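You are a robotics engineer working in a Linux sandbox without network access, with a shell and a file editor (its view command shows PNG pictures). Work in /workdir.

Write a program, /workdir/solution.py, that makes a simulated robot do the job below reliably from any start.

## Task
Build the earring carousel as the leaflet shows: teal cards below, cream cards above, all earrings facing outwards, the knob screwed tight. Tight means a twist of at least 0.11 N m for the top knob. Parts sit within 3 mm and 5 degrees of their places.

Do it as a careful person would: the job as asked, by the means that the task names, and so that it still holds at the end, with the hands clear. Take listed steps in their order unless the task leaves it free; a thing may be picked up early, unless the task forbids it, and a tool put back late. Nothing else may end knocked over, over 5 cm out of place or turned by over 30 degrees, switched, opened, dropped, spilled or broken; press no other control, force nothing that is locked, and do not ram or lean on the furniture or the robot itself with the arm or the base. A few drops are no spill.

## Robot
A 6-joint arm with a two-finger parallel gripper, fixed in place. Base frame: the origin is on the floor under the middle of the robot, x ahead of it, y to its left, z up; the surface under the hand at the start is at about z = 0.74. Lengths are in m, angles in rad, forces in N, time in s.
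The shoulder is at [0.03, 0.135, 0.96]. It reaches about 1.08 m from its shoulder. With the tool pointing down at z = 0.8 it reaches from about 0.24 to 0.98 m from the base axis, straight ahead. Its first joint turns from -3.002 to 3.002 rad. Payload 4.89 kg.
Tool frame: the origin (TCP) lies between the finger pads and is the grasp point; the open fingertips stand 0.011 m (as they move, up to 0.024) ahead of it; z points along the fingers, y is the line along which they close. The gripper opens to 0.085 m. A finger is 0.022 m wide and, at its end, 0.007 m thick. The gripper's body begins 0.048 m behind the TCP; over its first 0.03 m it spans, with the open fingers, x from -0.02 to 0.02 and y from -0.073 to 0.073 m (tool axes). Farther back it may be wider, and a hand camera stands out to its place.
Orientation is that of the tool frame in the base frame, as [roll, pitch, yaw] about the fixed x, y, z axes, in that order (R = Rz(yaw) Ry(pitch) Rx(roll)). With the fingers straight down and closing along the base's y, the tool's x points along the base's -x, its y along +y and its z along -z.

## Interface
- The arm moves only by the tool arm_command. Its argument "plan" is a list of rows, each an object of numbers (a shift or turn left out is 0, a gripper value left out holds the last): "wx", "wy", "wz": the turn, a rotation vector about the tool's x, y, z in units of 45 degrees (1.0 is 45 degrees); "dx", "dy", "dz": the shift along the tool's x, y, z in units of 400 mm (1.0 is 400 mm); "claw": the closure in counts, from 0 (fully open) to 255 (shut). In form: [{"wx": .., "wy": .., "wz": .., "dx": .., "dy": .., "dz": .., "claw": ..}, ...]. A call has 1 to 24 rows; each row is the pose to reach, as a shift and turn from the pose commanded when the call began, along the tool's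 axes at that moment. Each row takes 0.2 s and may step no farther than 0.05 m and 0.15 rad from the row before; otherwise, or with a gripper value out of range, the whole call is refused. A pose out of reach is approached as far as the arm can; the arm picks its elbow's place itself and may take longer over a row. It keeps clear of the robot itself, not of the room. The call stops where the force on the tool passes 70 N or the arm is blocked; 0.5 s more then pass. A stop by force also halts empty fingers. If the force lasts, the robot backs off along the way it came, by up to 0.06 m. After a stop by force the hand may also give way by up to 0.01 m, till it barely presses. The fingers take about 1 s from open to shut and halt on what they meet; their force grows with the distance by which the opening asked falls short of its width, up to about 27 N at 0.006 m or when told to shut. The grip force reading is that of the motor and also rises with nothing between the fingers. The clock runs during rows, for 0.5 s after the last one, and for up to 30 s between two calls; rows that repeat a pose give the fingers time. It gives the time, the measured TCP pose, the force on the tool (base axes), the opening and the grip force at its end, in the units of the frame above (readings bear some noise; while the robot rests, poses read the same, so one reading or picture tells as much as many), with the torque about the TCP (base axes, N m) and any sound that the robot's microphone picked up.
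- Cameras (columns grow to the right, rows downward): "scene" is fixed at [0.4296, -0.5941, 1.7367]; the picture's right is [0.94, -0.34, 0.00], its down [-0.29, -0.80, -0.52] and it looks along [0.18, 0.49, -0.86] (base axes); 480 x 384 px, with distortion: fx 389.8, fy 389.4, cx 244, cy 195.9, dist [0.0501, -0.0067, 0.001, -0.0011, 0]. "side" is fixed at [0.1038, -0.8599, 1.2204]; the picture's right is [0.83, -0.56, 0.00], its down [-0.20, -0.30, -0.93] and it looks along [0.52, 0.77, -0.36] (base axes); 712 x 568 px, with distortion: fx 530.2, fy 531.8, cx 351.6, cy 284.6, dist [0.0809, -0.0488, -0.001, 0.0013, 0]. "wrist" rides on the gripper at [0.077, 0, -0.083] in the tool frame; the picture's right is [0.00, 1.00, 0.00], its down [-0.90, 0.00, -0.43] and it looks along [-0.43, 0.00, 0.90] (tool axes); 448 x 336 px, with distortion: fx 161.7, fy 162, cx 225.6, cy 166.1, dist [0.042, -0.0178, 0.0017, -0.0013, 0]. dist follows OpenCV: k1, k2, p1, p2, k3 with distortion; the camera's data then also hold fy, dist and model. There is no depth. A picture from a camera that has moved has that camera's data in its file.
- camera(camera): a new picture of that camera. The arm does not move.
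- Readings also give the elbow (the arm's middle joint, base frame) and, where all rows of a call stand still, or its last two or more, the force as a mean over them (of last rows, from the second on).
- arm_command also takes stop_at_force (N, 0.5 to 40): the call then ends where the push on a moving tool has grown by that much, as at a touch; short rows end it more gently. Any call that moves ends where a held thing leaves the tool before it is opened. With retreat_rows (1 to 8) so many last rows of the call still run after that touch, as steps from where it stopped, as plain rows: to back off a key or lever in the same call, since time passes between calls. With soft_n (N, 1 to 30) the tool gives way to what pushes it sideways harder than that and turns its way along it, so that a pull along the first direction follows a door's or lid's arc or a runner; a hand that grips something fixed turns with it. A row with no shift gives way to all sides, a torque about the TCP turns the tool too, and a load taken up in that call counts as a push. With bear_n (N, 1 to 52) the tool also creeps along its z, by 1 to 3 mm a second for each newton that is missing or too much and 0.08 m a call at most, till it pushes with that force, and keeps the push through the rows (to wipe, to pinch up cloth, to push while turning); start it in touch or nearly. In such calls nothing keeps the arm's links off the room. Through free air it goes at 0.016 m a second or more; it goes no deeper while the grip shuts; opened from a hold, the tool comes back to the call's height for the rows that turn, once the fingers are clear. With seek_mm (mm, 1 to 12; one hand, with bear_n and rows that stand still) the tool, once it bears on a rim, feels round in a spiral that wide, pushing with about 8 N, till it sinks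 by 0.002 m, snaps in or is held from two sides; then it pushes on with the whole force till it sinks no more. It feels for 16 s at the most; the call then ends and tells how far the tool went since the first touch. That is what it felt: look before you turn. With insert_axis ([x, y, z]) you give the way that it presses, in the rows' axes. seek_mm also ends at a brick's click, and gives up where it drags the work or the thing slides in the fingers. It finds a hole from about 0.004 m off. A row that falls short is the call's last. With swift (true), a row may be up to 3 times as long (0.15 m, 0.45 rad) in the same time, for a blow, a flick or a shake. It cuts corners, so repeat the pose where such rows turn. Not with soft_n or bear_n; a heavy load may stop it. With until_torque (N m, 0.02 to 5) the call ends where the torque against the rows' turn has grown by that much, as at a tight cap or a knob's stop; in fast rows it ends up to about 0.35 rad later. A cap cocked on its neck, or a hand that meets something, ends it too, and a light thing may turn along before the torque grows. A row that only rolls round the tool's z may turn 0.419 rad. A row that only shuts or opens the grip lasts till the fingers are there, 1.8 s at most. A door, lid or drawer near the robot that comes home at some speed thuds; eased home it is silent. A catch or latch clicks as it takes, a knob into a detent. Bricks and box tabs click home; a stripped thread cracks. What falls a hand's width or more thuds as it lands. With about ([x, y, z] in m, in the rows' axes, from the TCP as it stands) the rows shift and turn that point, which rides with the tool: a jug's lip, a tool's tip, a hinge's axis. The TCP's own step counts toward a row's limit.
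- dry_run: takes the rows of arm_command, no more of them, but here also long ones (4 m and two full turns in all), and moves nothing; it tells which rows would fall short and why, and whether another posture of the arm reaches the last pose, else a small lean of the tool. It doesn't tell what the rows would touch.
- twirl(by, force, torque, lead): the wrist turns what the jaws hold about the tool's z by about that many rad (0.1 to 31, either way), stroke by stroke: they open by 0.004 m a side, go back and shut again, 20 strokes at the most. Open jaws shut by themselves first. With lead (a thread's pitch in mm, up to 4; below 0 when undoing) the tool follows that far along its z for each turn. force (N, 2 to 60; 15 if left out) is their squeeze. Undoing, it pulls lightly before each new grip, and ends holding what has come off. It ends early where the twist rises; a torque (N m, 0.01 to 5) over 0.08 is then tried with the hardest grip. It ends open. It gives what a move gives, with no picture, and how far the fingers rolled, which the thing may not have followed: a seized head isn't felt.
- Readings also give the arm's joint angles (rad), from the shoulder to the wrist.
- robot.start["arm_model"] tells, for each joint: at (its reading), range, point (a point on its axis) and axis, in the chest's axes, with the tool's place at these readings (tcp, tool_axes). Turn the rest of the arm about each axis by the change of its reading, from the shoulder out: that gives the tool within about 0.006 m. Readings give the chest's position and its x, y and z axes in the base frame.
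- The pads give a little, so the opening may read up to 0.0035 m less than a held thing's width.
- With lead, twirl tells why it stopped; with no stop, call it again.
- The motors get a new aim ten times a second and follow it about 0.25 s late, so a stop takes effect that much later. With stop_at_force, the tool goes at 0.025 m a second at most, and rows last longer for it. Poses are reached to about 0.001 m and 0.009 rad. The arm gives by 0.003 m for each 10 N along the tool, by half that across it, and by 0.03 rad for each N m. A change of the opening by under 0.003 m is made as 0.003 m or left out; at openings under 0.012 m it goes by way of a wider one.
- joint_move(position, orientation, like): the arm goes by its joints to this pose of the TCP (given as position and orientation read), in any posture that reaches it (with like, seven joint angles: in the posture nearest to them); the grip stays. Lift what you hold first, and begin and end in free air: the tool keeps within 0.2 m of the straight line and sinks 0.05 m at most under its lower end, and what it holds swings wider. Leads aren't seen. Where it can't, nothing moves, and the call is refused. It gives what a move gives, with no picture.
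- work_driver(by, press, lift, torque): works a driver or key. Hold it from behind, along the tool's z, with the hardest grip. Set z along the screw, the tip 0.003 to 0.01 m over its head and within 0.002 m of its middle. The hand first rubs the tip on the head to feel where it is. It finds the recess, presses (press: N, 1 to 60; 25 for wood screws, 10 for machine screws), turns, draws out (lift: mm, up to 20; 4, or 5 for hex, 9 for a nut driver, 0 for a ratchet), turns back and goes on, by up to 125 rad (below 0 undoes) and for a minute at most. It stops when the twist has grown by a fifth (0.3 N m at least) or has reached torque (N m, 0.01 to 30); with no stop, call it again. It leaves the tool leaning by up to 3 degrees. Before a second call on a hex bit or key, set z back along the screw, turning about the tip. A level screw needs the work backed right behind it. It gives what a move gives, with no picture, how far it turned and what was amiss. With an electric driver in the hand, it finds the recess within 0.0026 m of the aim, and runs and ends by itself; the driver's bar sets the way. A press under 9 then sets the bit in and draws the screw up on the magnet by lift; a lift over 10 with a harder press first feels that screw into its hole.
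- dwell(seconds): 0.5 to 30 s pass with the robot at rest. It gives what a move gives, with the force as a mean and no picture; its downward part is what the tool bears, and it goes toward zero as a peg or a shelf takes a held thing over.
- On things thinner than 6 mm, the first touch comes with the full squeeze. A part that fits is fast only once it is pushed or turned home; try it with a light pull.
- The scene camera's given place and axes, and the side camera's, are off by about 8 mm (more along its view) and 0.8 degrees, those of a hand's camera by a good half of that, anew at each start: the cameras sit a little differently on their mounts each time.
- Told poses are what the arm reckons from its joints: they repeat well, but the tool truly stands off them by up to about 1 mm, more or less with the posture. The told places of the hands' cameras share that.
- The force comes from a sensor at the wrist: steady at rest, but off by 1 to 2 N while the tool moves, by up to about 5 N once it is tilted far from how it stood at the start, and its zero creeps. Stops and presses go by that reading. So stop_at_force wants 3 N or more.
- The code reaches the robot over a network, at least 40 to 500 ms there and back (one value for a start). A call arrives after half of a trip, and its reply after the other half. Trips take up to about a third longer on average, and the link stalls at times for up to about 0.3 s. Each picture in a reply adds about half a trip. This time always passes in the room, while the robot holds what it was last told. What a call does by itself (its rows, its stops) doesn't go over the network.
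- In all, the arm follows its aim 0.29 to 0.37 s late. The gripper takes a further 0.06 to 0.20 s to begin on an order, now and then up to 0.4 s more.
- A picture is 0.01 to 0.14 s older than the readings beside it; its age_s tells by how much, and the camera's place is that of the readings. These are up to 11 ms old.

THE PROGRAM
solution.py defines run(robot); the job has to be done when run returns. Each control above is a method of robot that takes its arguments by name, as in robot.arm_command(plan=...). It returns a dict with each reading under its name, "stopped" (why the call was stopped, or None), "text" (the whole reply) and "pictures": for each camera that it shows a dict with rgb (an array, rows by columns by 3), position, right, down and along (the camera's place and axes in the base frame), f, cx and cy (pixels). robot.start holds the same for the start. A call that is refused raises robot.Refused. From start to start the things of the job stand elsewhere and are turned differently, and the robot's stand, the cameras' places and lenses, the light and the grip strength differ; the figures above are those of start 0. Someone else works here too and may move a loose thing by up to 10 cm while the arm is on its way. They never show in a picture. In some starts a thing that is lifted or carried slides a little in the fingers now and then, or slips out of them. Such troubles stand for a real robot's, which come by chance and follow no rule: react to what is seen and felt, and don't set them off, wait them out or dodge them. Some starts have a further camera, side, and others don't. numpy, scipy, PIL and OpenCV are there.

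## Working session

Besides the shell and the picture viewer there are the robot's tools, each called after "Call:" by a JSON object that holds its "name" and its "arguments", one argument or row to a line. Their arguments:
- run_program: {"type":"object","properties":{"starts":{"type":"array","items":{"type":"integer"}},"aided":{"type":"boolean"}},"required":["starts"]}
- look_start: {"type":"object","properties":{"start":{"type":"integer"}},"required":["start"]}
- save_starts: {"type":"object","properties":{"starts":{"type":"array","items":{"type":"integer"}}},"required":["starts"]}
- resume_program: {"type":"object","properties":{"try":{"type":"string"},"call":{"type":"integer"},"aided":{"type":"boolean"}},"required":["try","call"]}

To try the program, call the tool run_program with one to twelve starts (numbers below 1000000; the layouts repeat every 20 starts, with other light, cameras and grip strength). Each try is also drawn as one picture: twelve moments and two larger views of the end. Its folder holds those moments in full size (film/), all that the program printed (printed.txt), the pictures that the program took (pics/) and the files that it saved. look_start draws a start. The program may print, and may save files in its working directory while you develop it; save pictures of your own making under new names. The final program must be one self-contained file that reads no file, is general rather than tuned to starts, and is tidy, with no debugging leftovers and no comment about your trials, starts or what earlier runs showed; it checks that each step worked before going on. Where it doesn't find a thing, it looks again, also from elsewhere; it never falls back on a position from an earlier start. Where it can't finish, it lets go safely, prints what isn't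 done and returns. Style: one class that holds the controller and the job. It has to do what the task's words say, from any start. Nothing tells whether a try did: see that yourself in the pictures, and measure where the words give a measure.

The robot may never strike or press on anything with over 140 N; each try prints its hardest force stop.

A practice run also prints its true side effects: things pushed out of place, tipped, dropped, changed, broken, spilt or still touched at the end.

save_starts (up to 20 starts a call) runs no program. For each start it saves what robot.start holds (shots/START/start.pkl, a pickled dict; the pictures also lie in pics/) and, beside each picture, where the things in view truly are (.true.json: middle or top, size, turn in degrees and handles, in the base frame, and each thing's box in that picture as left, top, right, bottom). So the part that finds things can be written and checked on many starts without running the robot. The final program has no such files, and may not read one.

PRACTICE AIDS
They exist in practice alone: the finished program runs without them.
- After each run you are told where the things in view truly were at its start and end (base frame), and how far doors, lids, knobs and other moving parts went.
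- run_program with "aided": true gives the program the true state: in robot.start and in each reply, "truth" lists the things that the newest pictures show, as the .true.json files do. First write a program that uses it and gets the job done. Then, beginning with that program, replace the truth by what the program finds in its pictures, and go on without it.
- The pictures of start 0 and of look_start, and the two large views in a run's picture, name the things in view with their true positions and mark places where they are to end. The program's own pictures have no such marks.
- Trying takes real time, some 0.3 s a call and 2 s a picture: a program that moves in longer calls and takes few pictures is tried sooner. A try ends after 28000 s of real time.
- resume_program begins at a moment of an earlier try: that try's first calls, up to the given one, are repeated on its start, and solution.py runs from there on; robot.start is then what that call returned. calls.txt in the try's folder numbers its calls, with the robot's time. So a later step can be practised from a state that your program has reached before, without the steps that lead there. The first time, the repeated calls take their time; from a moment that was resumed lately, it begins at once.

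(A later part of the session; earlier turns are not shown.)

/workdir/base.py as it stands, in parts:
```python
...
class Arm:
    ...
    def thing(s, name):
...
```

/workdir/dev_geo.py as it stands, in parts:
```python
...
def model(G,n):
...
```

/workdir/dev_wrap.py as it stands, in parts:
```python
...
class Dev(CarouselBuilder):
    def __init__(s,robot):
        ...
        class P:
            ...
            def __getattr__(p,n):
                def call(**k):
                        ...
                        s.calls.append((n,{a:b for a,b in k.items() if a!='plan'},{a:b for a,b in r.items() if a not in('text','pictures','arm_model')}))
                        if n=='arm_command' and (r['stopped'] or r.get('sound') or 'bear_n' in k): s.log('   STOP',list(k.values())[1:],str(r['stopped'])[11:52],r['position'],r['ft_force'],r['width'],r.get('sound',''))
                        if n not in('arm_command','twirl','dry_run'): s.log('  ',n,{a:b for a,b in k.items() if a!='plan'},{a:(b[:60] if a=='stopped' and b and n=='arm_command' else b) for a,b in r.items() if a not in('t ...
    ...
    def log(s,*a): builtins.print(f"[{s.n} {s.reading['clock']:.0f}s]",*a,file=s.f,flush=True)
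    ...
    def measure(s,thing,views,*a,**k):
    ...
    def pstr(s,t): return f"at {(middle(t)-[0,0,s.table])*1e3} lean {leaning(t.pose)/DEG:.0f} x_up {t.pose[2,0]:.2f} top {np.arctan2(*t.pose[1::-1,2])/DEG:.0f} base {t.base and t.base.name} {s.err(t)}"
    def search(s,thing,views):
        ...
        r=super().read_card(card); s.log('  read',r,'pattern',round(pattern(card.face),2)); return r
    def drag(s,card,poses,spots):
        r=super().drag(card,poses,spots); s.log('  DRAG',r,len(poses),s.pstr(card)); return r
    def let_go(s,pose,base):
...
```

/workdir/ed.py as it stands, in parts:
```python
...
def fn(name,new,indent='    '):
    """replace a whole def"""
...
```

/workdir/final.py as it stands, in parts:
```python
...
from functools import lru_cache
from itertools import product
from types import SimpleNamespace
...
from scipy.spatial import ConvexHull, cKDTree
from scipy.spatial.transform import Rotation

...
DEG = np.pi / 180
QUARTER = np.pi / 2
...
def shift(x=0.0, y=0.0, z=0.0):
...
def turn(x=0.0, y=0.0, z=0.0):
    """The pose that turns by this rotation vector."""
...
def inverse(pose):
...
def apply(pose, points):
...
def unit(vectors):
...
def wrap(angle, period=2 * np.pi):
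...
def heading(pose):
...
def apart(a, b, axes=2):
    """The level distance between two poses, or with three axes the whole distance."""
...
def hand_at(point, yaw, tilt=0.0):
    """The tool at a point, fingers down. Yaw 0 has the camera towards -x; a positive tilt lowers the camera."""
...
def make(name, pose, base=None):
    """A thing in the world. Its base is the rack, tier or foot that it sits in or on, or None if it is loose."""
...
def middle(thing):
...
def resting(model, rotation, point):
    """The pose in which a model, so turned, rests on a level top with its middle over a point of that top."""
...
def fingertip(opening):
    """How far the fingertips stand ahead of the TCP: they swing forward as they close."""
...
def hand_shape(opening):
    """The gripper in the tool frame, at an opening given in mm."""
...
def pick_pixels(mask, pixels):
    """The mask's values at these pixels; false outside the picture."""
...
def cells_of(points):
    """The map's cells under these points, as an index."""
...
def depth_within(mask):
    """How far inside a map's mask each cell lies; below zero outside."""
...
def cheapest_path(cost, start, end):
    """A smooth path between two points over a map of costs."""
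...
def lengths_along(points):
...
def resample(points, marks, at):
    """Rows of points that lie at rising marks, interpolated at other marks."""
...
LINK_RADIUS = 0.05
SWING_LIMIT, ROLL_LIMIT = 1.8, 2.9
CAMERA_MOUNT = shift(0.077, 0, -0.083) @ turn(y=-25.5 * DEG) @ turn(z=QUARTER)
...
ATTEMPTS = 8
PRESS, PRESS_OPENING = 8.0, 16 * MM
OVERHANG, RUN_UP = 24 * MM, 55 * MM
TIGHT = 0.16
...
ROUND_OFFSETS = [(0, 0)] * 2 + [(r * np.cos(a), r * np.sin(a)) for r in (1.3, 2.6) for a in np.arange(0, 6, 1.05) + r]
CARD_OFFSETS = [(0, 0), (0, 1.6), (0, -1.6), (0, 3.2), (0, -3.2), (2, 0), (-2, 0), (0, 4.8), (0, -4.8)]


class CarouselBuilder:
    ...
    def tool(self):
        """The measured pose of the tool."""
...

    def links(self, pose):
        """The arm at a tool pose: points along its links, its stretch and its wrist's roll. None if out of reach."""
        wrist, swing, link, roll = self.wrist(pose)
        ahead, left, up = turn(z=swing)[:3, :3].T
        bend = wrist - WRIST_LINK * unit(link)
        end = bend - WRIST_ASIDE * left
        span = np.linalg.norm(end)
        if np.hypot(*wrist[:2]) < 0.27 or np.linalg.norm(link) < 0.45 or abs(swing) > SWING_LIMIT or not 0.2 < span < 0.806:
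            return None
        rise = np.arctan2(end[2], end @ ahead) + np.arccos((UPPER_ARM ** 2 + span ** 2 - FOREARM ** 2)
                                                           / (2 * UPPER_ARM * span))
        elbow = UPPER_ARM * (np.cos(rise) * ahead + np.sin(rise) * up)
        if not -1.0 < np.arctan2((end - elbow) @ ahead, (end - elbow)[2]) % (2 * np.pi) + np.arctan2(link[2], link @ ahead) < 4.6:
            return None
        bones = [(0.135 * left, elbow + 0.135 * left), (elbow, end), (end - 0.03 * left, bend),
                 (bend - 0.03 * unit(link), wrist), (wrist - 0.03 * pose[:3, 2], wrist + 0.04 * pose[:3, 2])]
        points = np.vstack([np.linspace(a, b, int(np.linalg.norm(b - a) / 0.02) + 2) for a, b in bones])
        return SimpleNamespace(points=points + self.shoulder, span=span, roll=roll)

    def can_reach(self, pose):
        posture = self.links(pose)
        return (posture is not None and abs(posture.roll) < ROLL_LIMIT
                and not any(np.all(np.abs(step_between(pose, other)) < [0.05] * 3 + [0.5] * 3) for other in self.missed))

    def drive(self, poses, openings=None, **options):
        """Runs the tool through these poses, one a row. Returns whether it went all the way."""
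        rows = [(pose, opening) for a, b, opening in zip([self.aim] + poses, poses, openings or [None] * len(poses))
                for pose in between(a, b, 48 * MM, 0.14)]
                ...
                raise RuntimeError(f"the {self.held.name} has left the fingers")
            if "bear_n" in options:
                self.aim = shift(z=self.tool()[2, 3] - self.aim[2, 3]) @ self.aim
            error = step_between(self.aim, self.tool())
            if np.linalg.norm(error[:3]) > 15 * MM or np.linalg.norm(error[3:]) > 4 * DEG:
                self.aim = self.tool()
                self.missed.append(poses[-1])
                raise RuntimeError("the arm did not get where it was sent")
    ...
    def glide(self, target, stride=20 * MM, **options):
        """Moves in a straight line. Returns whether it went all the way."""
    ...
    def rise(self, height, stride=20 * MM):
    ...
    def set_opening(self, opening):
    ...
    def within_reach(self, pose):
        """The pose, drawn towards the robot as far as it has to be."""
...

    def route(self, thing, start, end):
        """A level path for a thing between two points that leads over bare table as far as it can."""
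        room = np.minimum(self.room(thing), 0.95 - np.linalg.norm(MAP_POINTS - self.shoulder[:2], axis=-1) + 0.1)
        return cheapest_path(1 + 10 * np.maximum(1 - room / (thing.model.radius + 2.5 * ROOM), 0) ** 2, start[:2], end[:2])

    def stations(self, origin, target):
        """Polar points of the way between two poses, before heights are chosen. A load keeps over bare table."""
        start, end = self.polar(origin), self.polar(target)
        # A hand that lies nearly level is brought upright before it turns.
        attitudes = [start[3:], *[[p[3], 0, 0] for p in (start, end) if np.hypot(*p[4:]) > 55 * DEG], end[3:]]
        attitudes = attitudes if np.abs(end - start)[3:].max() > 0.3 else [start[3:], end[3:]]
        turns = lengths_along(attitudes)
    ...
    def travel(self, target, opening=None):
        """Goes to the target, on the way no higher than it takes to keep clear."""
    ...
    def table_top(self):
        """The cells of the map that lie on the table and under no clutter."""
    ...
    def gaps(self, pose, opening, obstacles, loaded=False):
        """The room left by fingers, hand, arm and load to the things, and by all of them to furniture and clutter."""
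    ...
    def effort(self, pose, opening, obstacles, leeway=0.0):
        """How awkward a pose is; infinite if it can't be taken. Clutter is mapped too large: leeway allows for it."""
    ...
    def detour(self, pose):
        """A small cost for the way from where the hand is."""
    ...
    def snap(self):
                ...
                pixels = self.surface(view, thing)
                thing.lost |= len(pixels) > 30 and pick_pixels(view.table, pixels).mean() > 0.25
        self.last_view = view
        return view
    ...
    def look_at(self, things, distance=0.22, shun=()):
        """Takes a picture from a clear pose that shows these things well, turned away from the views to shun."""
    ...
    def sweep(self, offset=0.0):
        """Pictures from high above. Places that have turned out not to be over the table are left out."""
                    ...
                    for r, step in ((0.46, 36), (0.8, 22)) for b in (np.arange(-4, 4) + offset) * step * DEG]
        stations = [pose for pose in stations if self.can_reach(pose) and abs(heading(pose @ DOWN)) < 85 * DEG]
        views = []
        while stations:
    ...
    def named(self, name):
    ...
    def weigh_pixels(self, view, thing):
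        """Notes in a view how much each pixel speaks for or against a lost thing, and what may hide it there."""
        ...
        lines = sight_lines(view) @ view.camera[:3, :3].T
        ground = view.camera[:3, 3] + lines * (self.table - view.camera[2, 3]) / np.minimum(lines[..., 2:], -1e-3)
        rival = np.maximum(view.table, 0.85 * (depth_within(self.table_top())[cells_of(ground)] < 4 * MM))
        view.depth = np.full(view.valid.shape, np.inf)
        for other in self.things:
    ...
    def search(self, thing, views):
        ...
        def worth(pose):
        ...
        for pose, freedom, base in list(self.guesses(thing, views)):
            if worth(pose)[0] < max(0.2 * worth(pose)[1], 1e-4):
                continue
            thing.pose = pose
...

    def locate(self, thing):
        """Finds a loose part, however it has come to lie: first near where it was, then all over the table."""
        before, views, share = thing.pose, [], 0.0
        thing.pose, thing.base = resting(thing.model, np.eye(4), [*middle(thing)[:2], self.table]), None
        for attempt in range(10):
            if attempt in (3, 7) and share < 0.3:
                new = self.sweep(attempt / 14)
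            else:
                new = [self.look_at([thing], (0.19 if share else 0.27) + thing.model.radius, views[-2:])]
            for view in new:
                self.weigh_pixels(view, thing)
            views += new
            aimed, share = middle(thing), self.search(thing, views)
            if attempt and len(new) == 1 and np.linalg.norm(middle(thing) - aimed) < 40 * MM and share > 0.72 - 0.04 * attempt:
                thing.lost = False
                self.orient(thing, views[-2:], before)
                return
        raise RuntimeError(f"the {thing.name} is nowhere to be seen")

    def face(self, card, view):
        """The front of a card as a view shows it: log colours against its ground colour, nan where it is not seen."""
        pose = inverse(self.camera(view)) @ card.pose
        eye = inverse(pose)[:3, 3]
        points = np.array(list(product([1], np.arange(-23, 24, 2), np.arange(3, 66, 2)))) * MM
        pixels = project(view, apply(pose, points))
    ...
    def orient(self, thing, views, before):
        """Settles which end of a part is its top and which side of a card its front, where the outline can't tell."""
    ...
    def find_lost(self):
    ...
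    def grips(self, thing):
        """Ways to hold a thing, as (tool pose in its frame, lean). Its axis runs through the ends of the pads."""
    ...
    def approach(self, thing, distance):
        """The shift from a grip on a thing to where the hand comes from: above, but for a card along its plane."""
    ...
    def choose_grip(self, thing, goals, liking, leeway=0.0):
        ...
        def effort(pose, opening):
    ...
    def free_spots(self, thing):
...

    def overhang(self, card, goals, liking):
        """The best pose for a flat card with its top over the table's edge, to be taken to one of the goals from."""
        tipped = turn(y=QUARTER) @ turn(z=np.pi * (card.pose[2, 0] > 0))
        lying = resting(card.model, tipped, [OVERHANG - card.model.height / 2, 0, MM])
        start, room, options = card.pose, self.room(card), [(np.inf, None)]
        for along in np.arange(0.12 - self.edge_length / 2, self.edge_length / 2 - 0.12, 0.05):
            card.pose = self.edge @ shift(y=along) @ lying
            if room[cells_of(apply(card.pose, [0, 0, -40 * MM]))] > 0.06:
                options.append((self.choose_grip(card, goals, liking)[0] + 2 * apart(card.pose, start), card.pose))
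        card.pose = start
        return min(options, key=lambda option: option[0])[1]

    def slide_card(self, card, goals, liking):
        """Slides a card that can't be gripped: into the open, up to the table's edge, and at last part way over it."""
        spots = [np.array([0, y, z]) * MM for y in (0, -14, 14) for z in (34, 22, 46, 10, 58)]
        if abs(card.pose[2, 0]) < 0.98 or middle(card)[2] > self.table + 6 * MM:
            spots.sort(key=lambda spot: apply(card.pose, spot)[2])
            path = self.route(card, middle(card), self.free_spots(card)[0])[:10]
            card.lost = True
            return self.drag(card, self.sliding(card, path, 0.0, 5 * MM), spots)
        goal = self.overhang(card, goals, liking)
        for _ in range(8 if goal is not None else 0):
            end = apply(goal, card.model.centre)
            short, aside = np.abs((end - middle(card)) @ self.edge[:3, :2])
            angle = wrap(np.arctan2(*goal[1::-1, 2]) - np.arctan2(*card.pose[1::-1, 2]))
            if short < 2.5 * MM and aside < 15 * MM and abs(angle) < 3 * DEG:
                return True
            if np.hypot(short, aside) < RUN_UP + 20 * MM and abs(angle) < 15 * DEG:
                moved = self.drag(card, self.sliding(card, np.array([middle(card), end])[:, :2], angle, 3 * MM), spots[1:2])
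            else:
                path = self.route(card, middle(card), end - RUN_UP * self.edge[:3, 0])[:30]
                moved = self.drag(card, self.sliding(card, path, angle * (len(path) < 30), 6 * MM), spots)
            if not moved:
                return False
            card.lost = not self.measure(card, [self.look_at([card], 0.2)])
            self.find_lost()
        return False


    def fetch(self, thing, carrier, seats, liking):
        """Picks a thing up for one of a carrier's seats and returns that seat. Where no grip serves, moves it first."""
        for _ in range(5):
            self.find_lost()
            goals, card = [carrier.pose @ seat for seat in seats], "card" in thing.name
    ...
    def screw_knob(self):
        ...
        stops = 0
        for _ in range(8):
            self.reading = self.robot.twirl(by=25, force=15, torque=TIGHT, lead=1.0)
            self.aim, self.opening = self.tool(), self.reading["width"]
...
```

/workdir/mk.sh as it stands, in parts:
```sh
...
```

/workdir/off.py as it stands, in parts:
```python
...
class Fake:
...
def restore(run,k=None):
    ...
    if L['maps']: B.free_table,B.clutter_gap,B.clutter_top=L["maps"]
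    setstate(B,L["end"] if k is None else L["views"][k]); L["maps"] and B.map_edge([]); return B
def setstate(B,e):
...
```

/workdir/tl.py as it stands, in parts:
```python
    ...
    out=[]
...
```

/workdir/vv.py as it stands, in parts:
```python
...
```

```bash
cd /workdir && grep -v STOP runs/023_start4/log.txt | cut -c1-150
```

```text
[0 295s] start [0.6753, -0.2557, 0.769] [0.6, 0.3, 0.8]
[1 296s] down [0.6753, -0.2557, 0.7689] [0.7, 0.5, 3.0] 0.0159 None [([0.676, -0.255, 0.742], 90)]
[2 297s] down [0.6753, -0.2557, 0.7689] [0.2, 0.8, 5.4] 0.0159 None [([0.676, -0.255, 0.742], 90)]
[3 299s] down [0.6753, -0.2557, 0.7689] [0.0, 0.8, 5.3] 0.0159 None [([0.676, -0.255, 0.742], 90)]
[4 300s] down [0.6753, -0.2557, 0.7688] [-0.3, 1.1, 7.3] 0.0159 None [([0.676, -0.255, 0.742], 90)]
[5 302s] slide [0.6569, -0.265, 0.7689] [1.8, 3.2, 6.8] 0.0159 None [([0.658, -0.264, 0.742], 90)]
[7 305s] touch [0.6558, -0.2654, 0.7691] [-0.2, 1.3, 0.3] 0.0159 stopped in row 9: the force on the tool changed by as much as was asked; the commande
[8 306s] down [0.6558, -0.2654, 0.769] [-0.3, 1.5, 2.6] 0.0159 None [([0.658, -0.265, 0.742], 90)]
[9 308s] down [0.6558, -0.2654, 0.769] [-0.8, 1.8, 4.8] 0.0159 None [([0.658, -0.265, 0.742], 90)]
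[10 309s] down [0.6558, -0.2654, 0.769] [-0.8, 1.8, 4.8] 0.0159 None [([0.658, -0.265, 0.742], 90)]
[11 310s] down [0.6558, -0.2655, 0.7689] [-1.4, 2.3, 7.1] 0.0159 None [([0.658, -0.265, 0.742], 90)]
[12 311s] Traceback (most recent call last):
  File "solution.py", line 1932, in run
    try: exec(EXP.get('code','B.build()'),{**globals(),'B':B})
         ~~~~^^^^^^^^^^^^^^^^^^^^^^^^^^^^^^^^^^^^^^^^^^^^^^^^^
  File "<string>", line 6, in <module>
  File "solution.py", line 775, in glide
    return self.drive(between(self.aim, target, stride, ROW_TURN), **options)
           ~~~~~~~~~~^^^^^^^^^^^^^^^^^^^^^^^^^^^^^^^^^^^^^^^^^^^^^^^^^^^^^^^^
  File "solution.py", line 753, in drive
    raise RuntimeError(f"the arm {stop}")
RuntimeError: the arm stopped in row 2: the force on the tool passed its limit at 70 N (the readings are from after the stop); the commanded pose is n

[12 311s] real 23 cpu 1 pics 0
```

```bash
cd /workdir && cat > x_dry.py <<'E'
B.aim=B.tool(); B.opening=0.016; c=[0.676,-0.255]
def card(): return min([t for t in B.truth if t['name']=='earring card'],key=lambda t:t['centre'][2])
def show(tag): B.log('X',tag,np.round(np.array(B.reading['position'])*1e3,1),B.reading['ft_force'],B.reading['ft_torque'],B.reading['width'],str(B.reading['stopped'])[8:40],card()['centre'],card()['yaw'],card()['tilt'])
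B.rise(0.02)
for rep in range(24):
    op=[0.016,0.0,0.044][rep%3]; depth=[0.0025,0.0013][rep//3%2]; ang=[0,QUARTER][rep//6%2]+np.pi*(rep%2)+0.3
    B.glide(hand_at([*card()['centre'][:2],0.779],-21*DEG+QUARTER)); B.set_opening(op)
    B.glide(shift(z=-0.02)@B.aim,0.003,stop_at_force=3); z=B.aim[2,3]
    B.drive([shift(z=-depth)@B.aim]*2,stop_at_force=20); f=B.reading['ft_force'][2]; c0=np.array(card()['centre']); p0=np.array(B.reading['position'])
    try: ok=B.drive([shift(s*np.cos(ang),s*np.sin(ang))@B.aim for s in np.cumsum([1,2,2,2,3,4,4,4,4])*1e-3],stop_at_force=9)
    except RuntimeError: ok='70'
    B.log('X',rep,op,depth,round(ang,1),ok,'Fz',f,'F',B.reading['ft_force'],B.reading['ft_torque'],'tool',np.round((B.reading['position']-p0)*1e3,1),'card',np.round((card()['centre']-c0)*1e3)[:2],card()['yaw'],str(B.reading['stopped'])[8:18])
    B.rise(0.012)
E
sh mk.sh "dict(code=open('x_dry.py').read())" 020_start4:39:4
```

```text
020_start4:39:4 view 39 call 120 skip 4
```

Call:
{"name": "resume_program", "arguments": {
  "try": "020_start4",
  "call": 122,
  "aided": true
}}

```text
start 4: the program ran to its end; ended at 518 s after 145 calls; force stops 0; side effects: none; picture: runs/024_start4/film.png
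truly, at the start (base frame, m): carousel foot middle [0.591, -0.166, 0.842], turned -94.0 degrees; bearing ring middle [0.609, 0.195, 0.745], turned 50.0 degrees; spacer tube middle [0.55, 0.229, 0.767], turned -92.0 degrees; large tier middle [0.591, 0.057, 0.76], turned 89.0 degrees; earring card middle [0.754, 0.245, 0.782], turned -78.0 degrees; earring card middle [0.797, 0.046, 0.782], turned -78.0 degrees; earring card middle [0.752, -0.28, 0.782], turned -86.0 degrees; earring card middle [0.756, -0.348, 0.782], turned -86.0 degrees; small tier middle [0.54, -0.413, 0.775], turned 1.0 degrees; earring card middle [0.768, 0.179, 0.782], turned -78.0 degrees; earring card middle [0.811, -0.021, 0.782], turned -78.0 degrees; earring card middle [0.747, -0.213, 0.782], turned -86.0 degrees; earring card middle [0.766, -0.484, 0.782], turned -86.0 degrees; top knob middle [0.743, -0.62, 0.749], turned 9.0 degrees
truly, at the end (base frame, m): carousel foot middle [0.591, -0.166, 0.842], turned -94.0 degrees; spacer tube middle [0.55, 0.229, 0.767], turned -92.0 degrees; large tier middle [0.591, -0.166, 0.786], turned 69.0 degrees; earring card middle [0.754, 0.245, 0.782], turned -78.0 degrees; earring card middle [0.797, 0.046, 0.782], turned -78.0 degrees; earring card middle [0.67, -0.277, 0.742], turned -111.0 degrees; earring card middle [0.534, -0.145, 0.806], turned -111.0 degrees; small tier middle [0.54, -0.413, 0.775], turned 1.0 degrees; earring card middle [0.768, 0.179, 0.782], turned -78.0 degrees; earring card middle [0.811, -0.021, 0.782], turned -78.0 degrees; earring card middle [0.754, -0.212, 0.782], turned -87.0 degrees; earring card middle [0.767, -0.484, 0.782], turned -87.0 degrees; top knob middle [0.743, -0.62, 0.749], turned 9.0 degrees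; card rack middle [0.762, -0.348, 0.751], turned -87.0 degrees; earring card middle [0.764, -0.416, 0.782], turned -87.0 degrees; leaflet middle [0.985, -0.369, 0.873], turned -102.0 degrees
```

```bash
cd /workdir && grep -v STOP runs/024_start4/log.txt | sed 's/  */ /g' | cut -d' ' -f4- | cut -c1-150
```

```text
0 0.016 0.0025 0.3 False Fz 4.3 F [0.6, 1.8, 1.4] [-0.21, -0.02, 0.0] tool [10.4 2.9 0. ] card [8. 2.] -111.0 in row 7: 
1 0.0 0.0025 3.4 True Fz 4.5 F [2.2, 2.0, 5.5] [-0.15, -0.07, 0.01] tool [-22.9 -8. 0.1] card [-22. -8.] -111.0 
2 0.044 0.0025 0.3 True Fz 5.0 F [-2.6, 0.7, 4.5] [-0.26, -0.11, 0.0] tool [24.1 7.1 -0.1] card [24. 7.] -112.0 
3 0.016 0.0013 3.4 True Fz 3.7 F [0.6, 1.2, 4.0] [-0.04, 0.02, 0.0] tool [-25.1 -7.6 0.2] card [-23. -7.] -111.0 
4 0.0 0.0013 0.3 True Fz 2.3 F [-1.7, 0.4, 3.5] [-0.11, -0.09, -0.02] tool [24.4 7. -0.1] card [24. 7.] -111.0 
5 0.044 0.0013 3.4 True Fz 3.2 F [1.2, 2.7, 2.8] [-0.24, 0.05, 0.0] tool [-24.5 -7.7 0. ] card [-21. -7.] -111.0 
6 0.016 0.0025 1.9 True Fz 4.4 F [0.4, -2.5, 4.2] [-0.05, -0.03, 0.01] tool [-6.8 24.1 0. ] card [-2. 10.] -111.0 
7 0.0 0.0025 5.0 True Fz 5.2 F [-1.4, 3.5, 6.4] [-0.11, -0.02, 0.01] tool [ 7.7 -23.9 0.2] card [ 8. -24.] -111.0 
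8 0.044 0.0025 1.9 True Fz 4.7 F [0.7, -1.9, 6.6] [-0.11, 0.0, 0.01] tool [-7.5 23.4 -0.3] card [-7. 23.] -111.0 
9 0.016 0.0013 5.0 True Fz 3.3 F [0.2, 2.9, 3.3] [-0.23, -0.05, 0.01] tool [ 7.9 -24.3 0.1] card [ 8. -23.] -111.0 
10 0.0 0.0013 1.9 True Fz 3.3 F [-0.1, 0.1, 3.3] [-0.14, 0.0, 0.02] tool [-7.4 25.6 0.1] card [-6. 21.] -111.0 
11 0.044 0.0013 5.0 True Fz 2.9 F [-0.7, 2.6, 2.7] [-0.2, -0.07, 0.01] tool [ 7.5 -24.1 -0.1] card [ 7. -21.] -111.0 
12 0.016 0.0025 0.3 True Fz 5.9 F [-3.3, -0.9, 6.7] [-0.17, 0.09, 0.01] tool [23.9 7.1 -0.1] card [20. 6.] -111.0 
13 0.0 0.0025 3.4 True Fz 4.3 F [3.3, 2.2, 6.1] [-0.13, 0.07, 0.0] tool [-24.3 -7.7 -0.1] card [-24. -7.] -111.0 
14 0.044 0.0025 0.3 True Fz 4.5 F [-2.7, -0.3, 5.5] [-0.11, -0.01, 0.0] tool [24.5 6.2 -0.1] card [24. 6.] -111.0 
15 0.016 0.0013 3.4 True Fz 2.7 F [0.5, 1.7, 2.9] [-0.08, 0.07, -0.01] tool [-25.3 -6.9 0.1] card [-23. -7.] -111.0 
16 0.0 0.0013 0.3 True Fz 2.6 F [-2.0, 0.1, 2.5] [-0.1, -0.08, -0.01] tool [25.4 7.7 0.4] card [24. 7.] -111.0 
17 0.044 0.0013 3.4 True Fz 2.2 F [1.1, 1.8, 2.2] [-0.12, 0.02, 0.01] tool [-25.2 -7.6 -0.1] card [-23. -7.] -111.0 
18 0.016 0.0025 1.9 True Fz 4.4 F [0.2, -1.6, 5.0] [-0.16, -0.05, 0.01] tool [-7.4 23.4 -0.2] card [-7. 23.] -111.0 
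19 0.0 0.0025 5.0 True Fz 5.2 F [-0.6, 2.7, 5.2] [-0.11, 0.0, -0.01] tool [ 7.9 -23.5 0.1] card [ 8. -24.] -111.0 
20 0.044 0.0025 1.9 True Fz 4.0 F [1.1, -2.3, 5.4] [-0.04, 0.03, 0.0] tool [-8. 23.1 0. ] card [-8. 23.] -111.0 
21 0.016 0.0013 5.0 True Fz 2.6 F [-0.8, 2.4, 3.0] [-0.2, -0.05, -0.01] tool [ 7.2 -24.4 0.2] card [ 7. -23.] -111.0 
22 0.0 0.0013 1.9 True Fz 3.4 F [-0.4, -0.6, 3.8] [-0.02, 0.04, 0.0] tool [-7.5 24.2 0.1] card [-6. 21.] -110.0 
23 0.044 0.0013 5.0 True Fz 2.7 F [0.5, 2.5, 2.4] [-0.21, 0.04, 0.01] tool [ 7.8 -23.9 -0.1] card [ 7. -22.] -111.0 
301 cpu 2 pics 0
```

```bash
cd /workdir && cat > t13.py <<'E'
exec(open('off.py').read())
rows=[]
for run in sorted(glob.glob('runs/016*')+glob.glob('runs/020*')):
    L=pickle.load(open(run+'/log.pkl','rb')); V=L['views']; C=L['calls']; last=None
    for k,v in enumerate(V):
        if v['tag']!='hover_over' or 'card' not in v['things'][v['held']][0]: last=None; continue
        first=last is None; last=k
        if not first: continue
        P=v['tool']@v['in_hand']; A=v['aim']@v['in_hand']; T=v['truth']
        c=apply(P,[0,0,.034]); tc=min([t for t in T if t['name']=='earring card'],key=lambda t:np.linalg.norm(c-t['centre']))
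        nm='large tier' if 'teal' in v['things'][v['held']][0] else 'small tier'
        landed=k+1<len(V) and V[k+1]['tag']=='hover_over'
        sg=np.sign(v['tool'][:3,1]@P[:3,0]); sx=np.sign(v['tool'][:3,0]@P[:3,1])
        e=(c-tc['centre'])@P[:3,:2]*1e3*[sg,sx]; d=(P-A)[:3,3]@P[:3,:2]*1e3*[sg,sx]
        B=restore(run[5:],k) if 0 else None
        rows.append((int(run.split('start')[1]),landed,*e,*d))
R=np.array(rows,float); print(len(R),'landed',R[:,1].mean()); print('mean',R[:,2:].mean(0),'sd',R[:,2:].std(0))
for s in np.unique(R[:,0]): m=R[:,0]==s; print(int(s),m.sum(),R[m,1].sum(),R[m,2:].mean(0),R[m,2:].std(0))
E
python3 t13.py
```

```text
72 landed 0.19444444444444445
mean [ 0.01  0.11  0.   -0.01] sd [1.31 0.63 0.34 0.28]
2 8 2.0 [ 0.09 -0.22  0.2  -0.14] [1.31 0.68 0.44 0.2 ]
4 1 0.0 [-1.33 -0.3   0.04  0.39] [0. 0. 0. 0.]
7 2 1.0 [-0.73  0.89  0.4   0.25] [0.19 0.33 0.15 0.22]
8 9 4.0 [ 0.46  0.4  -0.01 -0.  ] [1.36 0.4  0.29 0.35]
9 8 0.0 [ 0.33 -0.04 -0.07  0.1 ] [1.36 0.28 0.4  0.26]
10 8 2.0 [-0.03  0.16  0.   -0.1 ] [1.24 0.46 0.32 0.26]
11 12 4.0 [0.14 0.06 0.05 0.01] [1.32 0.7  0.39 0.22]
12 8 0.0 [-0.19  0.1  -0.15  0.07] [1.19 0.32 0.24 0.37]
13 8 1.0 [ 0.12  0.51 -0.05 -0.05] [1.26 0.5  0.16 0.15]
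14 8 0.0 [-0.64 -0.23 -0.06 -0.14] [1.2  0.92 0.26 0.25]
```

```bash
cd /workdir && python3 - <<'E'
exec(open('ed.py').read())
fn('links','''
    def links(self, pose):
        """The arm at a tool pose: points along its links, its stretch and its wrist's roll. None if out of reach."""
        wrist, swing, link, roll = self.wrist(pose)
        ahead, left, up = turn(z=swing)[:3, :3].T
        bend = wrist - WRIST_LINK * unit(link)
        end = bend - WRIST_ASIDE * left
        span = np.linalg.norm(end)
        if not (np.hypot(*wrist[:2]) > 0.27 and np.linalg.norm(link) > 0.4 and -2.1 < swing < 1.7 and 0.2 < span < 0.806
                and all(apart(pose, other, 3) > 0.05 or pose[:3, 2] @ other[:3, 2] < 0.9 for other in self.missed)):
            return None
        rise = np.arctan2(end[2], end @ ahead) + np.arccos((UPPER_ARM ** 2 + span ** 2 - FOREARM ** 2)
                                                           / (2 * UPPER_ARM * span))
        elbow = UPPER_ARM * (np.cos(rise) * ahead + np.sin(rise) * up)
        forearm = end - elbow
        nod = np.arctan2(forearm @ ahead, forearm[2]) % (2 * np.pi) + np.arctan2(link[2], link @ ahead)
        # Swung to the left and leaning back, the upper arm would meet the robot's body.
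        if not -1.0 < nod < 4.6 or (swing > 0.5 and rise > QUARTER + 0.15):
            return None
        bones = [(0.135 * left, elbow + 0.135 * left), (elbow, end), (end - 0.03 * left, bend),
                 (bend - 0.03 * unit(link), wrist), (wrist - 0.03 * pose[:3, 2], wrist + 0.04 * pose[:3, 2])]
        bones = [np.linspace(a, b, int(np.linalg.norm(b - a) / 0.02) + 2) + self.shoulder for a, b in bones]
        hand = apply(pose, [np.zeros(3), CAMERA_MOUNT[:3, 3]])
        if min(cdist(hand, np.vstack(bones[:2])).min(), cdist(hand[:, :2], [self.shoulder[:2]]).min() - 0.03) < 0.14:
            return None
        return SimpleNamespace(points=np.vstack(bones), span=span, roll=roll)
''')
rep('from scipy.spatial.transform','from scipy.spatial.distance import cdist\nfrom scipy.spatial.transform')
fn('can_reach','''
    def can_reach(self, pose):
        posture = self.links(pose)
        return posture is not None and abs(posture.roll) < ROLL_LIMIT
''')
rep('SWING_LIMIT, ROLL_LIMIT = 1.8, 2.9','ROLL_LIMIT = 2.9')
rep('self.missed.append(poses[-1])','self.missed += [self.aim, batch[-1]]')
rep('''            if "bear_n" in options:
                self.aim = shift(z=self.tool()[2, 3] - self.aim[2, 3]) @ self.aim
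''','')
rep('''        stations = [pose for pose in stations if self.can_reach(pose) and abs(heading(pose @ DOWN)) < 85 * DEG]
''','''        stations = [self.within_reach(pose) for pose in stations if abs(heading(pose @ DOWN)) < 85 * DEG]
''')
rep('''                thing.lost |= len(pixels) > 30 and pick_pixels(view.table, pixels).mean() > 0.25
''','''                # Glare on brass can look like the table.
                most = 0.7 if thing.model.solids[0].material == "brass" else 0.25
                thing.lost = len(pixels) > 30 and pick_pixels(view.table, pixels).mean() > most
''')
fn('route','''
    def route(self, thing, start, end):
        """A level path for a thing between two points: over bare table, in easy reach and no farther back than need be."""
        room = np.minimum(self.room(thing), 1.05 - np.linalg.norm(MAP_POINTS - self.shoulder[:2], axis=-1))
        outward = self.edge[:2, 0]
        cost = (1 + 10 * np.maximum(1 - room / (thing.model.radius + 2.5 * ROOM), 0) ** 2
                + 15 * (MAP_POINTS @ outward < min(start[:2] @ outward, end[:2] @ outward) - ROOM))
        if thing is not self.held:
            cost += 200 * np.maximum(1 - room / thing.model.extent, 0)
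        return cheapest_path(cost, start[:2], end[:2])
''')
rep('''        ground = view.camera[:3, 3] + lines * (self.table - view.camera[2, 3]) / np.minimum(lines[..., 2:], -1e-3)
        rival = np.maximum(view.table, 0.85 * (depth_within(self.table_top())[cells_of(ground)] < 4 * MM))
''','''
        def cells_at(height):
            return cells_of(view.camera[:3, 3] + lines * (height - view.camera[2, 3]) / np.minimum(lines[..., 2:], -1e-3))

        foreign = depth_within(self.table_top())[cells_at(self.table)] < 4 * MM
        for height in np.arange(self.table + 0.04, view.camera[2, 3], 0.04):
            foreign |= ((self.clutter_gap < 0) & (self.clutter_top > height))[cells_at(height)]
        rival = np.maximum(view.table, 0.85 * foreign)
''')
rep('''            if worth(pose)[0] < max(0.2 * worth(pose)[1], 1e-4):
''','''            if worth(pose)[0] < max(0.2 * worth(pose)[1], 1e-4) or np.linalg.norm(pose[:3, 3] - self.shoulder) > 1.1:
''')
fn('locate','''
    def locate(self, thing):
        """Finds a loose part, however it has come to lie: first near where it was, then all over the table."""
        before, views, share = thing.pose, [], 0.0
        below = resting(thing.model, np.eye(4), [*middle(thing)[:2], self.table])
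        for attempt in range(12):
            if share < 0.4:
                share, thing.pose, thing.base = 0.0, below, None
            if attempt in (4, 8) and not share:
                new = self.sweep(attempt / 16)
            else:
                new = [self.look_at([thing], (0.19 if share else 0.27) + thing.model.radius, views[-2:])]
            for view in new:
                self.weigh_pixels(view, thing)
            views += new
            aimed, share = middle(thing), self.search(thing, views)
            steady = attempt and len(new) == 1 and np.linalg.norm(middle(thing) - aimed) < 40 * MM
            if steady and share > max(0.72 - 0.04 * attempt, 0.4):
                thing.lost = False
                self.orient(thing, views[-2:], before)
                return
        thing.pose, thing.base = below, None
        raise RuntimeError(f"the {thing.name} is nowhere to be seen")
''')
rep('''CARD_OFFSETS = [(0, 0), (0, 1.6), (0, -1.6), (0, 3.2), (0, -3.2), (2, 0), (-2, 0), (0, 4.8), (0, -4.8)]
''','''CARD_OFFSETS = sorted(product((0, -1.9, 1.9), 1.5 * np.arange(-3, 4)), key=lambda at: np.hypot(1.3 * at[0], at[1]))
''')
rep('PRESS, PRESS_OPENING = 8.0, 16 * MM\n','PRESS_DEPTH, TURNING_OPENING = 3 * MM, 44 * MM\n')
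fn('drag','''
    def drag(self, card, motions, holds, opening):
        """Presses the fingertips on a card and takes it through as many of these motions as there is room for.

        A hold is a spot on the card, and the hand's yaw and tilt. Returns whether any hold served.
        """
        obstacles, best = self.obstacles(card), (np.inf, [])
        for spot, yaw, tilt in holds:
            start = hand_at(apply(card.pose, spot) + [0, 0, MM], yaw, tilt)
            start = start @ shift(np.sign(tilt) * 11 * MM, 0, -fingertip(opening))
            path = [motion @ start for motion in motions]
            cost = 30 * np.linalg.norm(spot - holds[0][0]) + 4 * abs(tilt) + self.detour(start)
            if cost - len(path) / 2 < best[0] and self.can_reach(shift(z=HOVER) @ start):
                efforts = list(takewhile(np.isfinite, (self.effort(pose, opening, obstacles, 20 * MM) for pose in path[::3])))
                path = path[:3 * len(efforts)]
                if len(path) >= min(5, len(motions)):
                    best = min(best, (cost + np.mean(efforts) - len(path) / 2, path), key=lambda option: option[0])
        path = best[1]
        if path:
            self.travel(shift(z=HOVER / 2) @ path[0], opening)
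            self.glide(shift(z=self.table - apply(path[0], hand_shape(round(opening / MM)).fingers)[:, 2].min()) @ path[0],
                       3 * MM, stop_at_force=3)
            level = shift(z=self.aim[2, 3] - path[0][2, 3] - PRESS_DEPTH)
            self.drive([level @ path[0]] * 2, stop_at_force=20)
            self.drive([level @ pose for pose in path], stop_at_force=9)
            card.pose = self.aim @ inverse(level @ path[0]) @ card.pose
            self.rise(HOVER, 8 * MM)
        return bool(path)
''')
fn('sliding','''
    def shove(self, card, points, spots):
        """Slides a card along a level path, with the shut fingers on one of these spots."""
        lengths = lengths_along(points)
        places = resample(points, lengths, np.linspace(0, lengths[-1], int(lengths[-1] / (4 * MM)) + 2))[:72]
        holds = [(spot, yaw, tilt) for tilt in TILTS[[0, 3, 4]] for spot in spots for yaw in YAWS]
        return self.drag(card, [shift(*place - places[0]) for place in places], holds, 0.0)

    def swivel(self, card, angle):
        """Turns a flat card about its middle, with the fingers on both its ends."""
        centre, lengthwise = middle(card), np.arctan2(*card.pose[1::-1, 2])
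        motions = [shift(*centre) @ turn(z=a) @ shift(*-centre) for a in np.linspace(0, angle, int(abs(angle) / 0.08) + 2)]
        return self.drag(card, motions, [(card.model.centre, lengthwise + yaw, 0.0) for yaw in (-QUARTER, QUARTER)],
                         TURNING_OPENING)
''')
fn('overhang','''
    def overhang(self, card, goals, liking):
        """The best pose for a flat card with its top over the table's edge, to be taken to one of the goals from."""
        def cost(pose):
            card.pose = pose
            return self.choose_grip(card, goals, liking)[0]

        tipped = turn(y=QUARTER) @ turn(z=np.pi * (card.pose[2, 0] > 0))
        lying = resting(card.model, tipped, [OVERHANG - card.model.height / 2, 0, MM])
        start, room, best = card.pose, self.room(card), (np.inf, None)
        places = [self.edge @ shift(y=y) for y in np.arange(0.1, self.edge_length - 0.1, 0.05) - self.edge_length / 2]
        for place in sorted(places, key=lambda place: apart(place, start)):
            total = 2 * apart(place, start) if room[cells_of(apply(place, [-0.085, 0, 0]))] > 0.06 else np.inf
            for skew in -8 * DEG, 8 * DEG:
                total += cost(place @ turn(z=skew) @ lying) / 2 if total < best[0] else np.inf
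            best = min(best, (total, place @ lying), key=lambda option: option[0])
        card.pose = start
        return best[1]
''')
fn('slide_card','''
    def slide_card(self, card, goals, liking):
        """Slides a card that can't be gripped: into the open, up to the table's edge, and at last part way over it."""
        spots = [np.array([0, y, z]) * MM for y in (0, -16, 16) for z in (34, 22, 46, 9, 59)]
        if abs(card.pose[2, 0]) < 0.98 or middle(card)[2] > self.table + 6 * MM:
            spots.sort(key=lambda spot: apply(card.pose, spot)[2])
            card.lost = True
            return self.shove(card, self.route(card, middle(card), self.free_spots(card)[0])[:8], spots)
        goal = self.overhang(card, goals, liking)
        for _ in range(12 if goal is not None else 0):
            end = apply(goal, card.model.centre)
            angle = wrap(np.arctan2(*goal[1::-1, 2]) - np.arctan2(*card.pose[1::-1, 2]))
            if np.linalg.norm(end - middle(card)) > RUN_UP + 25 * MM:
                moved = self.shove(card, self.route(card, middle(card), end - RUN_UP * self.edge[:3, 0]), spots)
            elif abs(angle) > 7 * DEG:
                moved = self.swivel(card, angle)
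            else:
                moved = self.shove(card, np.array([middle(card), end])[:, :2], spots[1:2])
            if not moved:
                break
            card.lost = not self.measure(card, [self.look_at([card], 0.2)])
            self.find_lost()
            if self.choose_grip(card, goals, liking)[1] is not None:
                return True
        return False
''')
rep('from itertools import product','from itertools import product, takewhile')
rep('''        for _ in range(5):
            self.find_lost()''','''        for _ in range(8):
            self.find_lost()''')
rep('\n\n\n    def fetch','\n\n    def fetch')
E
python3 - <<'E'
import re
s=open('/workdir/dev_wrap.py').read()
s=s.replace("""    def drag(s,card,poses,spots):
        r=super().drag(card,poses,spots); s.log('  DRAG',r,len(poses),s.pstr(card)); return r""","""    def drag(s,card,poses,holds,op):
        r=super().drag(card,poses,holds,op); s.log('  DRAG',r,len(poses),op,s.pstr(card)); return r""")
s=s.replace("(r['stopped'] or r.get('sound') or 'bear_n' in k)","(r['stopped'] or r.get('sound'))")
open('/workdir/dev_wrap.py','w').write(s)
E
sed -i 's/B.opening=e\[.opening.\]$/B.opening=e["opening"]; B.edge=e.get("edge",B.edge)\n    for t,x in zip(B.things,e.get("extra",[])): t.lost,t.done,t.face=x/; s/L\["maps"\] and B.map_edge(\[\]); return B/e=B.edge; L["maps"] and B.map_edge([]); B.edge=e if "edge" in L["end"] else B.edge; return B/' off.py
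cat > t14.py <<'E'
exec(open('off.py').read())
# feasibility of the edge pick along the edge
for run in ['020_start0','020_start4','020_start7','020_start8','020_start9','016_start10']:
    B=restore(run); card=make('teal card',np.eye(4)); card.face=None
    k=next(k for k,v in enumerate(B.L['views']) if v.get('step',3)>=3 and v['things'][1][2] is not None); setstate(B,B.L['views'][k]); B.things.append(card)
    tier=B.named('large tier'); goals=[tier.pose@s for s in tier.model.seats[:1]]
    for up in (0,1):
        lying=resting(card.model,turn(y=QUARTER)@turn(z=np.pi*up),[OVERHANG-.034,0,MM]); row=''
        for y in np.arange(0.1,B.edge_length-.1,.05)-B.edge_length/2:
            c=0
            for sk in(-8*DEG,8*DEG): card.pose=B.edge@shift(y=y)@turn(z=sk)@lying; c+=B.choose_grip(card,goals,lambda t:abs(t-30*DEG)/2)[0]/2
            row+=' .' if c==np.inf else ' %d'%min(c,9)
        print(run,up,B.edge[:2,3],row)
E
time python3 t14.py
```

```text
020_start0 0 [ 0.22 -0.05]  2 2 2 2 2 2 . . . . . . . . . . 1 1 1 1 1 1
020_start0 1 [ 0.22 -0.05]  . . . . . . . . . . . . . . . . 1 1 1 1 1 1
020_start4 0 [ 0.27 -0.15]  . . . . . . . . . . . . . 1 1 1 1 1 1 1 1 .
020_start4 1 [ 0.27 -0.15]  . . . . . . . . . . . . . 1 1 1 1 1 1 1 1 .
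020_start7 0 [ 0.23 -0.23]  . . . . . . . . . . . . . . . . . . . . . .
020_start7 1 [ 0.23 -0.23]  . . . . . . . . . . . . . . . . . . . . . .
020_start8 0 [ 0.32 -0.15]  . . . . . . . . . . . . 1 1 1 1 1 1 1 1 1 1
020_start8 1 [ 0.32 -0.15]  . . . . . . . . . . . . 1 1 1 1 1 1 1 1 1 1
020_start9 0 [ 0.27 -0.05]  . . . . . . . . . . . . . . . . . . . . . . .
020_start9 1 [ 0.27 -0.05]  . . . . . . . . . . . . . . . . . . . . . . .Traceback (most recent call last):
  File "/workdir/t14.py", line 5, in <module>
    k=next(k for k,v in enumerate(B.L['views']) if v.get('step',3)>=3 and v['things'][1][2] is not None); setstate(B,B.L['views'][k]); B.things.append(card)
  File "/workdir/t14.py", line 5, in <genexpr>
    k=next(k for k,v in enumerate(B.L['views']) if v.get('step',3)>=3 and v['things'][1][2] is not None); setstate(B,B.L['views'][k]); B.things.append(card)
                                                                          ~~~~~~~~~~~^^^
IndexError: list index out of range

real	0m24.290s
user	0m24.256s
sys	0m0.244s
```

```bash
cd /workdir && cat > t14.py <<'E'
exec(open('off.py').read())
for run in ['020_start0','020_start4','020_start7','020_start8','020_start9']:
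    B=restore(run); card=make('teal card',np.eye(4)); card.face=None
    k=next(k for k,v in enumerate(B.L['views']) if v.get('step',3)>=3); setstate(B,B.L['views'][k]); B.things.append(card)
    tier=B.named('large tier'); obs=B.obstacles(card); G=list(B.grips(card))
    lying=resting(card.model,turn(y=QUARTER),[OVERHANG-.034,0,MM]); print(run,B.edge[:2,3],B.shoulder)
    for g,t in G:
        row=''
        for y in np.arange(0.1,B.edge_length-.1,.05)-B.edge_length/2:
            card.pose=B.edge@shift(y=y)@lying; P=card.pose@g
            row+='#' if B.effort(P,.02,obs)+B.effort(B.approach(card,HOVER)@P,.02,obs)<np.inf and B.can_reach(shift(z=HOVER)@P) else '.'
        ok=''.join('#' if B.effort(tier.pose@s@g,.013,obs)<np.inf else '.' for s in tier.model.seats)
        if run[-1] in '79': print('  %4d %4d'%(round(heading(g@DOWN)/DEG),round(t/DEG)),row,ok)
E
time python3 t14.py
```

```text
020_start0 [ 0.22 -0.05] [0.06 0.   0.96]
020_start4 [ 0.27 -0.15] [0.06 0.   0.96]
020_start7 [ 0.23 -0.23] [0.06 0.   0.96]
   -90    0 ...................... ....
   -90   15 ...................... ....
   -90  -15 ...................... ....
   -90   30 ...................... ####
   -90  -30 ...................... ####
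   -90   40 ...................... ###.
   -90  -40 #..................... ##.#
   -90   48 ...................... ###.
    90    0 ...................... ....
    90   15 ...................... ....
    90  -15 ...................... ....
    90   30 ...................... #.##
    90  -30 ...................... #.##
    90   40 ...................... #.##
    90  -40 ...................... ..##
    90   48 ...................... #.##
020_start8 [ 0.32 -0.15] [0.06 0.   0.96]
020_start9 [ 0.27 -0.05] [ 0.06 -0.    0.96]
   -90    0 ...................#... ....
   -90   15 ..................##### ....
   -90  -15 ....................... ....
   -90   30 ................####### ###.
   -90  -30 ....................... ##..
   -90   40 ..............######### ###.
   -90  -40 #####.................. ##..
   -90   48 ..............######### ###.
    90    0 ...................#... ....
    90   15 ....................... ....
    90  -15 ..................##### ....
    90   30 ....................... #.##
    90  -30 ................####### .###
    90   40 ....................... #.##
    90  -40 ...............######## .###
    90   48 ....................... #.##
real	0m6.295s
user	0m6.259s
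sys	0m0.280s
```

```bash
cd /workdir && cat > t14.py <<'E'
exec(open('off.py').read())
for run,y in [('020_start7',-0.45),('020_start7',0.5),('020_start9',0.45)]:
    B=restore(run); card=make('teal card',np.eye(4)); card.face=None
    k=next(k for k,v in enumerate(B.L['views']) if v.get('step',3)>=3); setstate(B,B.L['views'][k]); B.things.append(card)
    tier=B.named('large tier'); obs=B.obstacles(card); G=list(B.grips(card))
    lying=resting(card.model,turn(y=QUARTER),[OVERHANG-.034,0,MM]); card.pose=B.edge@shift(y=y)@lying; print(run,middle(card),B.choose_grip(card,[tier.pose@tier.model.seats[0]],abs)[0])
    for g,t in G[:8]:
        P=card.pose@g; w,sw,l,r=B.wrist(P); print('  ',round(t/DEG),w,round(sw,2),round(np.linalg.norm(l),2),round(l[2],2),round(r,2),B.gaps(P,.02,obs)*1e3)
E
python3 t14.py
```

```text
020_start7 [0.55 0.08 0.74] inf
   0 [ 0.29  0.29 -0.22] 0.46 0.32 0.32 -1.57 [-1000. -1000. -1000. -1000. -1000. -1000.]
   15 [ 0.25  0.24 -0.22] 0.38 0.62 0.62 -1.57 [-1000. -1000. -1000. -1000. -1000. -1000.]
   -15 [ 0.34  0.33 -0.22] 0.5 0.03 0.03 -1.57 [-1000. -1000. -1000. -1000. -1000. -1000.]
   30 [ 0.22  0.18 -0.22] 0.2 0.89 0.89 -1.57 [-1000. -1000. -1000. -1000. -1000. -1000.]
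   -30 [ 0.4   0.36 -0.22] 0.49 0.22 -0.22 1.57 [-1000. -1000. -1000. -1000. -1000. -1000.]
   40 [ 0.21  0.13 -0.22] 0.02 0.99 0.99 -1.57 [-1000. -1000. -1000. -1000. -1000. -1000.]
   -40 [ 0.44  0.36 -0.22] 0.46 0.37 -0.37 1.57 [-1000. -1000. -1000. -1000. -1000. -1000.]
   48 [ 0.21  0.1  -0.22] -0.15 0.98 0.98 -1.57 [-1000. -1000. -1000. -1000. -1000. -1000.]
020_start7 [-0.12 -0.59  0.74] inf
   0 [-0.38 -0.38 -0.22] -2.59 0.23 -0.23 1.57 [-1000. -1000. -1000. -1000. -1000. -1000.]
   15 [-0.42 -0.44 -0.22] -2.55 0.44 -0.44 1.57 [-1000. -1000. -1000. -1000. -1000. -1000.]
   -15 [-0.33 -0.34 -0.22] -2.61 0.01 0.01 -1.57 [-1000. -1000. -1000. -1000. -1000. -1000.]
   30 [-0.45 -0.5  -0.22] -2.5 0.62 -0.62 1.57 [-1000. -1000. -1000. -1000. -1000. -1000.]
   -30 [-0.27 -0.32 -0.22] -2.59 0.29 0.29 -1.57 [-1000. -1000. -1000. -1000. -1000. -1000.]
   40 [-0.46 -0.54 -0.22] -2.46 0.72 -0.72 1.57 [-1000. -1000. -1000. -1000. -1000. -1000.]
   -40 [-0.23 -0.31 -0.22] -2.55 0.49 0.49 -1.57 [-1000. -1000. -1000. -1000. -1000. -1000.]
   48 [-0.46 -0.57 -0.22] -2.42 0.78 -0.78 1.57 [-1000. -1000. -1000. -1000. -1000. -1000.]
020_start9 [ 0.28 -0.5   0.74] 2.331916730314123
   0 [-0.06 -0.5  -0.22] -1.95 0.37 -0.37 1.57 [-1000. -1000. -1000. -1000. -1000. -1000.]
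   15 [-0.06 -0.57 -0.22] -1.9 0.56 -0.56 1.57 [20. 20. 20. 20. 10. 20.]
   -15 [-0.06 -0.44 -0.22] -2.0 0.16 -0.16 1.57 [-1000. -1000. -1000. -1000. -1000. -1000.]
   30 [-0.03 -0.63 -0.22] -1.83 0.7 -0.7 1.57 [20. 20. 20. 20. 10. 20.]
   -30 [-0.03 -0.37 -0.22] -2.01 0.09 0.09 -1.57 [-1000. -1000. -1000. -1000. -1000. -1000.]
   40 [-0.01 -0.67 -0.22] -1.78 0.79 -0.79 1.57 [20. 20. 20. 20. 10. 20.]
   -40 [-0.01 -0.34 -0.22] -1.98 0.28 0.28 -1.57 [-1000. -1000. -1000. -1000. -1000. -1000.]
   48 [ 0.02 -0.69 -0.22] -1.73 0.84 -0.84 1.57 [20. 20. 20. 20. 10. 20.]
```

```bash
cd /workdir && python3 - <<'E'
exec(open('ed.py').read())
rep('np.linalg.norm(link) > 0.4 and -2.1 < swing < 1.7','np.linalg.norm(link) > 0.24 and -2.5 < swing < 1.7')
rep('-1.0 < nod < 4.6 ','-1.0 < nod < 4.68 ')
E
cat > t14.py <<'E'
exec(open('off.py').read())
B=restore('020_start9'); card=make('teal card',np.eye(4)); B.things=[card]; B.clutter_gap=B.clutter_gap*0+1; obs=B.obstacles(card); G=list(B.grips(card)); B.held=None
lying=resting(card.model,turn(y=QUARTER),[OVERHANG-.034,0,MM])
for psi in (0,-20,-45,20,45):
  for d in (0.22,0.3,0.37):
    B.edge=turn(z=psi*DEG)@shift(d,0,B.table)@turn(z=np.pi); row=''
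    for y in np.arange(-.65,.66,.05):
        n=[]
        for sk in(-8*DEG,8*DEG):
            card.pose=B.edge@shift(y=y)@turn(z=sk)@lying
            n.append(sum(B.effort(card.pose@g,.02,obs)+B.effort(B.approach(card,HOVER)@card.pose@g,.02,obs)<np.inf and B.can_reach(shift(z=HOVER)@card.pose@g) for g,t in G))
        row+=str(min(min(n),9)) if min(n) else '.'
    print('%4d'%psi,d,row)
E
time python3 t14.py
```

```text
   0 0.22 332222221.........357999997
   0 0.3 32111111.........2457997775
   0 0.37 3321.............2477777777
 -20 0.22 43222222..........135579987
 -20 0.3 3211111...........355777777
 -20 0.37 432..............1357777797
 -45 0.22 4322222....................
 -45 0.3 321111.....................
 -45 0.37 331...............111133333
  20 0.22 ..................167999998
  20 0.3 ..................257997777
  20 0.37 2332.............3577777779
  45 0.22 ..................237999998
  45 0.3 ..................357997777
  45 0.37 ..................357777777
real	0m16.037s
user	0m16.044s
sys	0m0.172s
```

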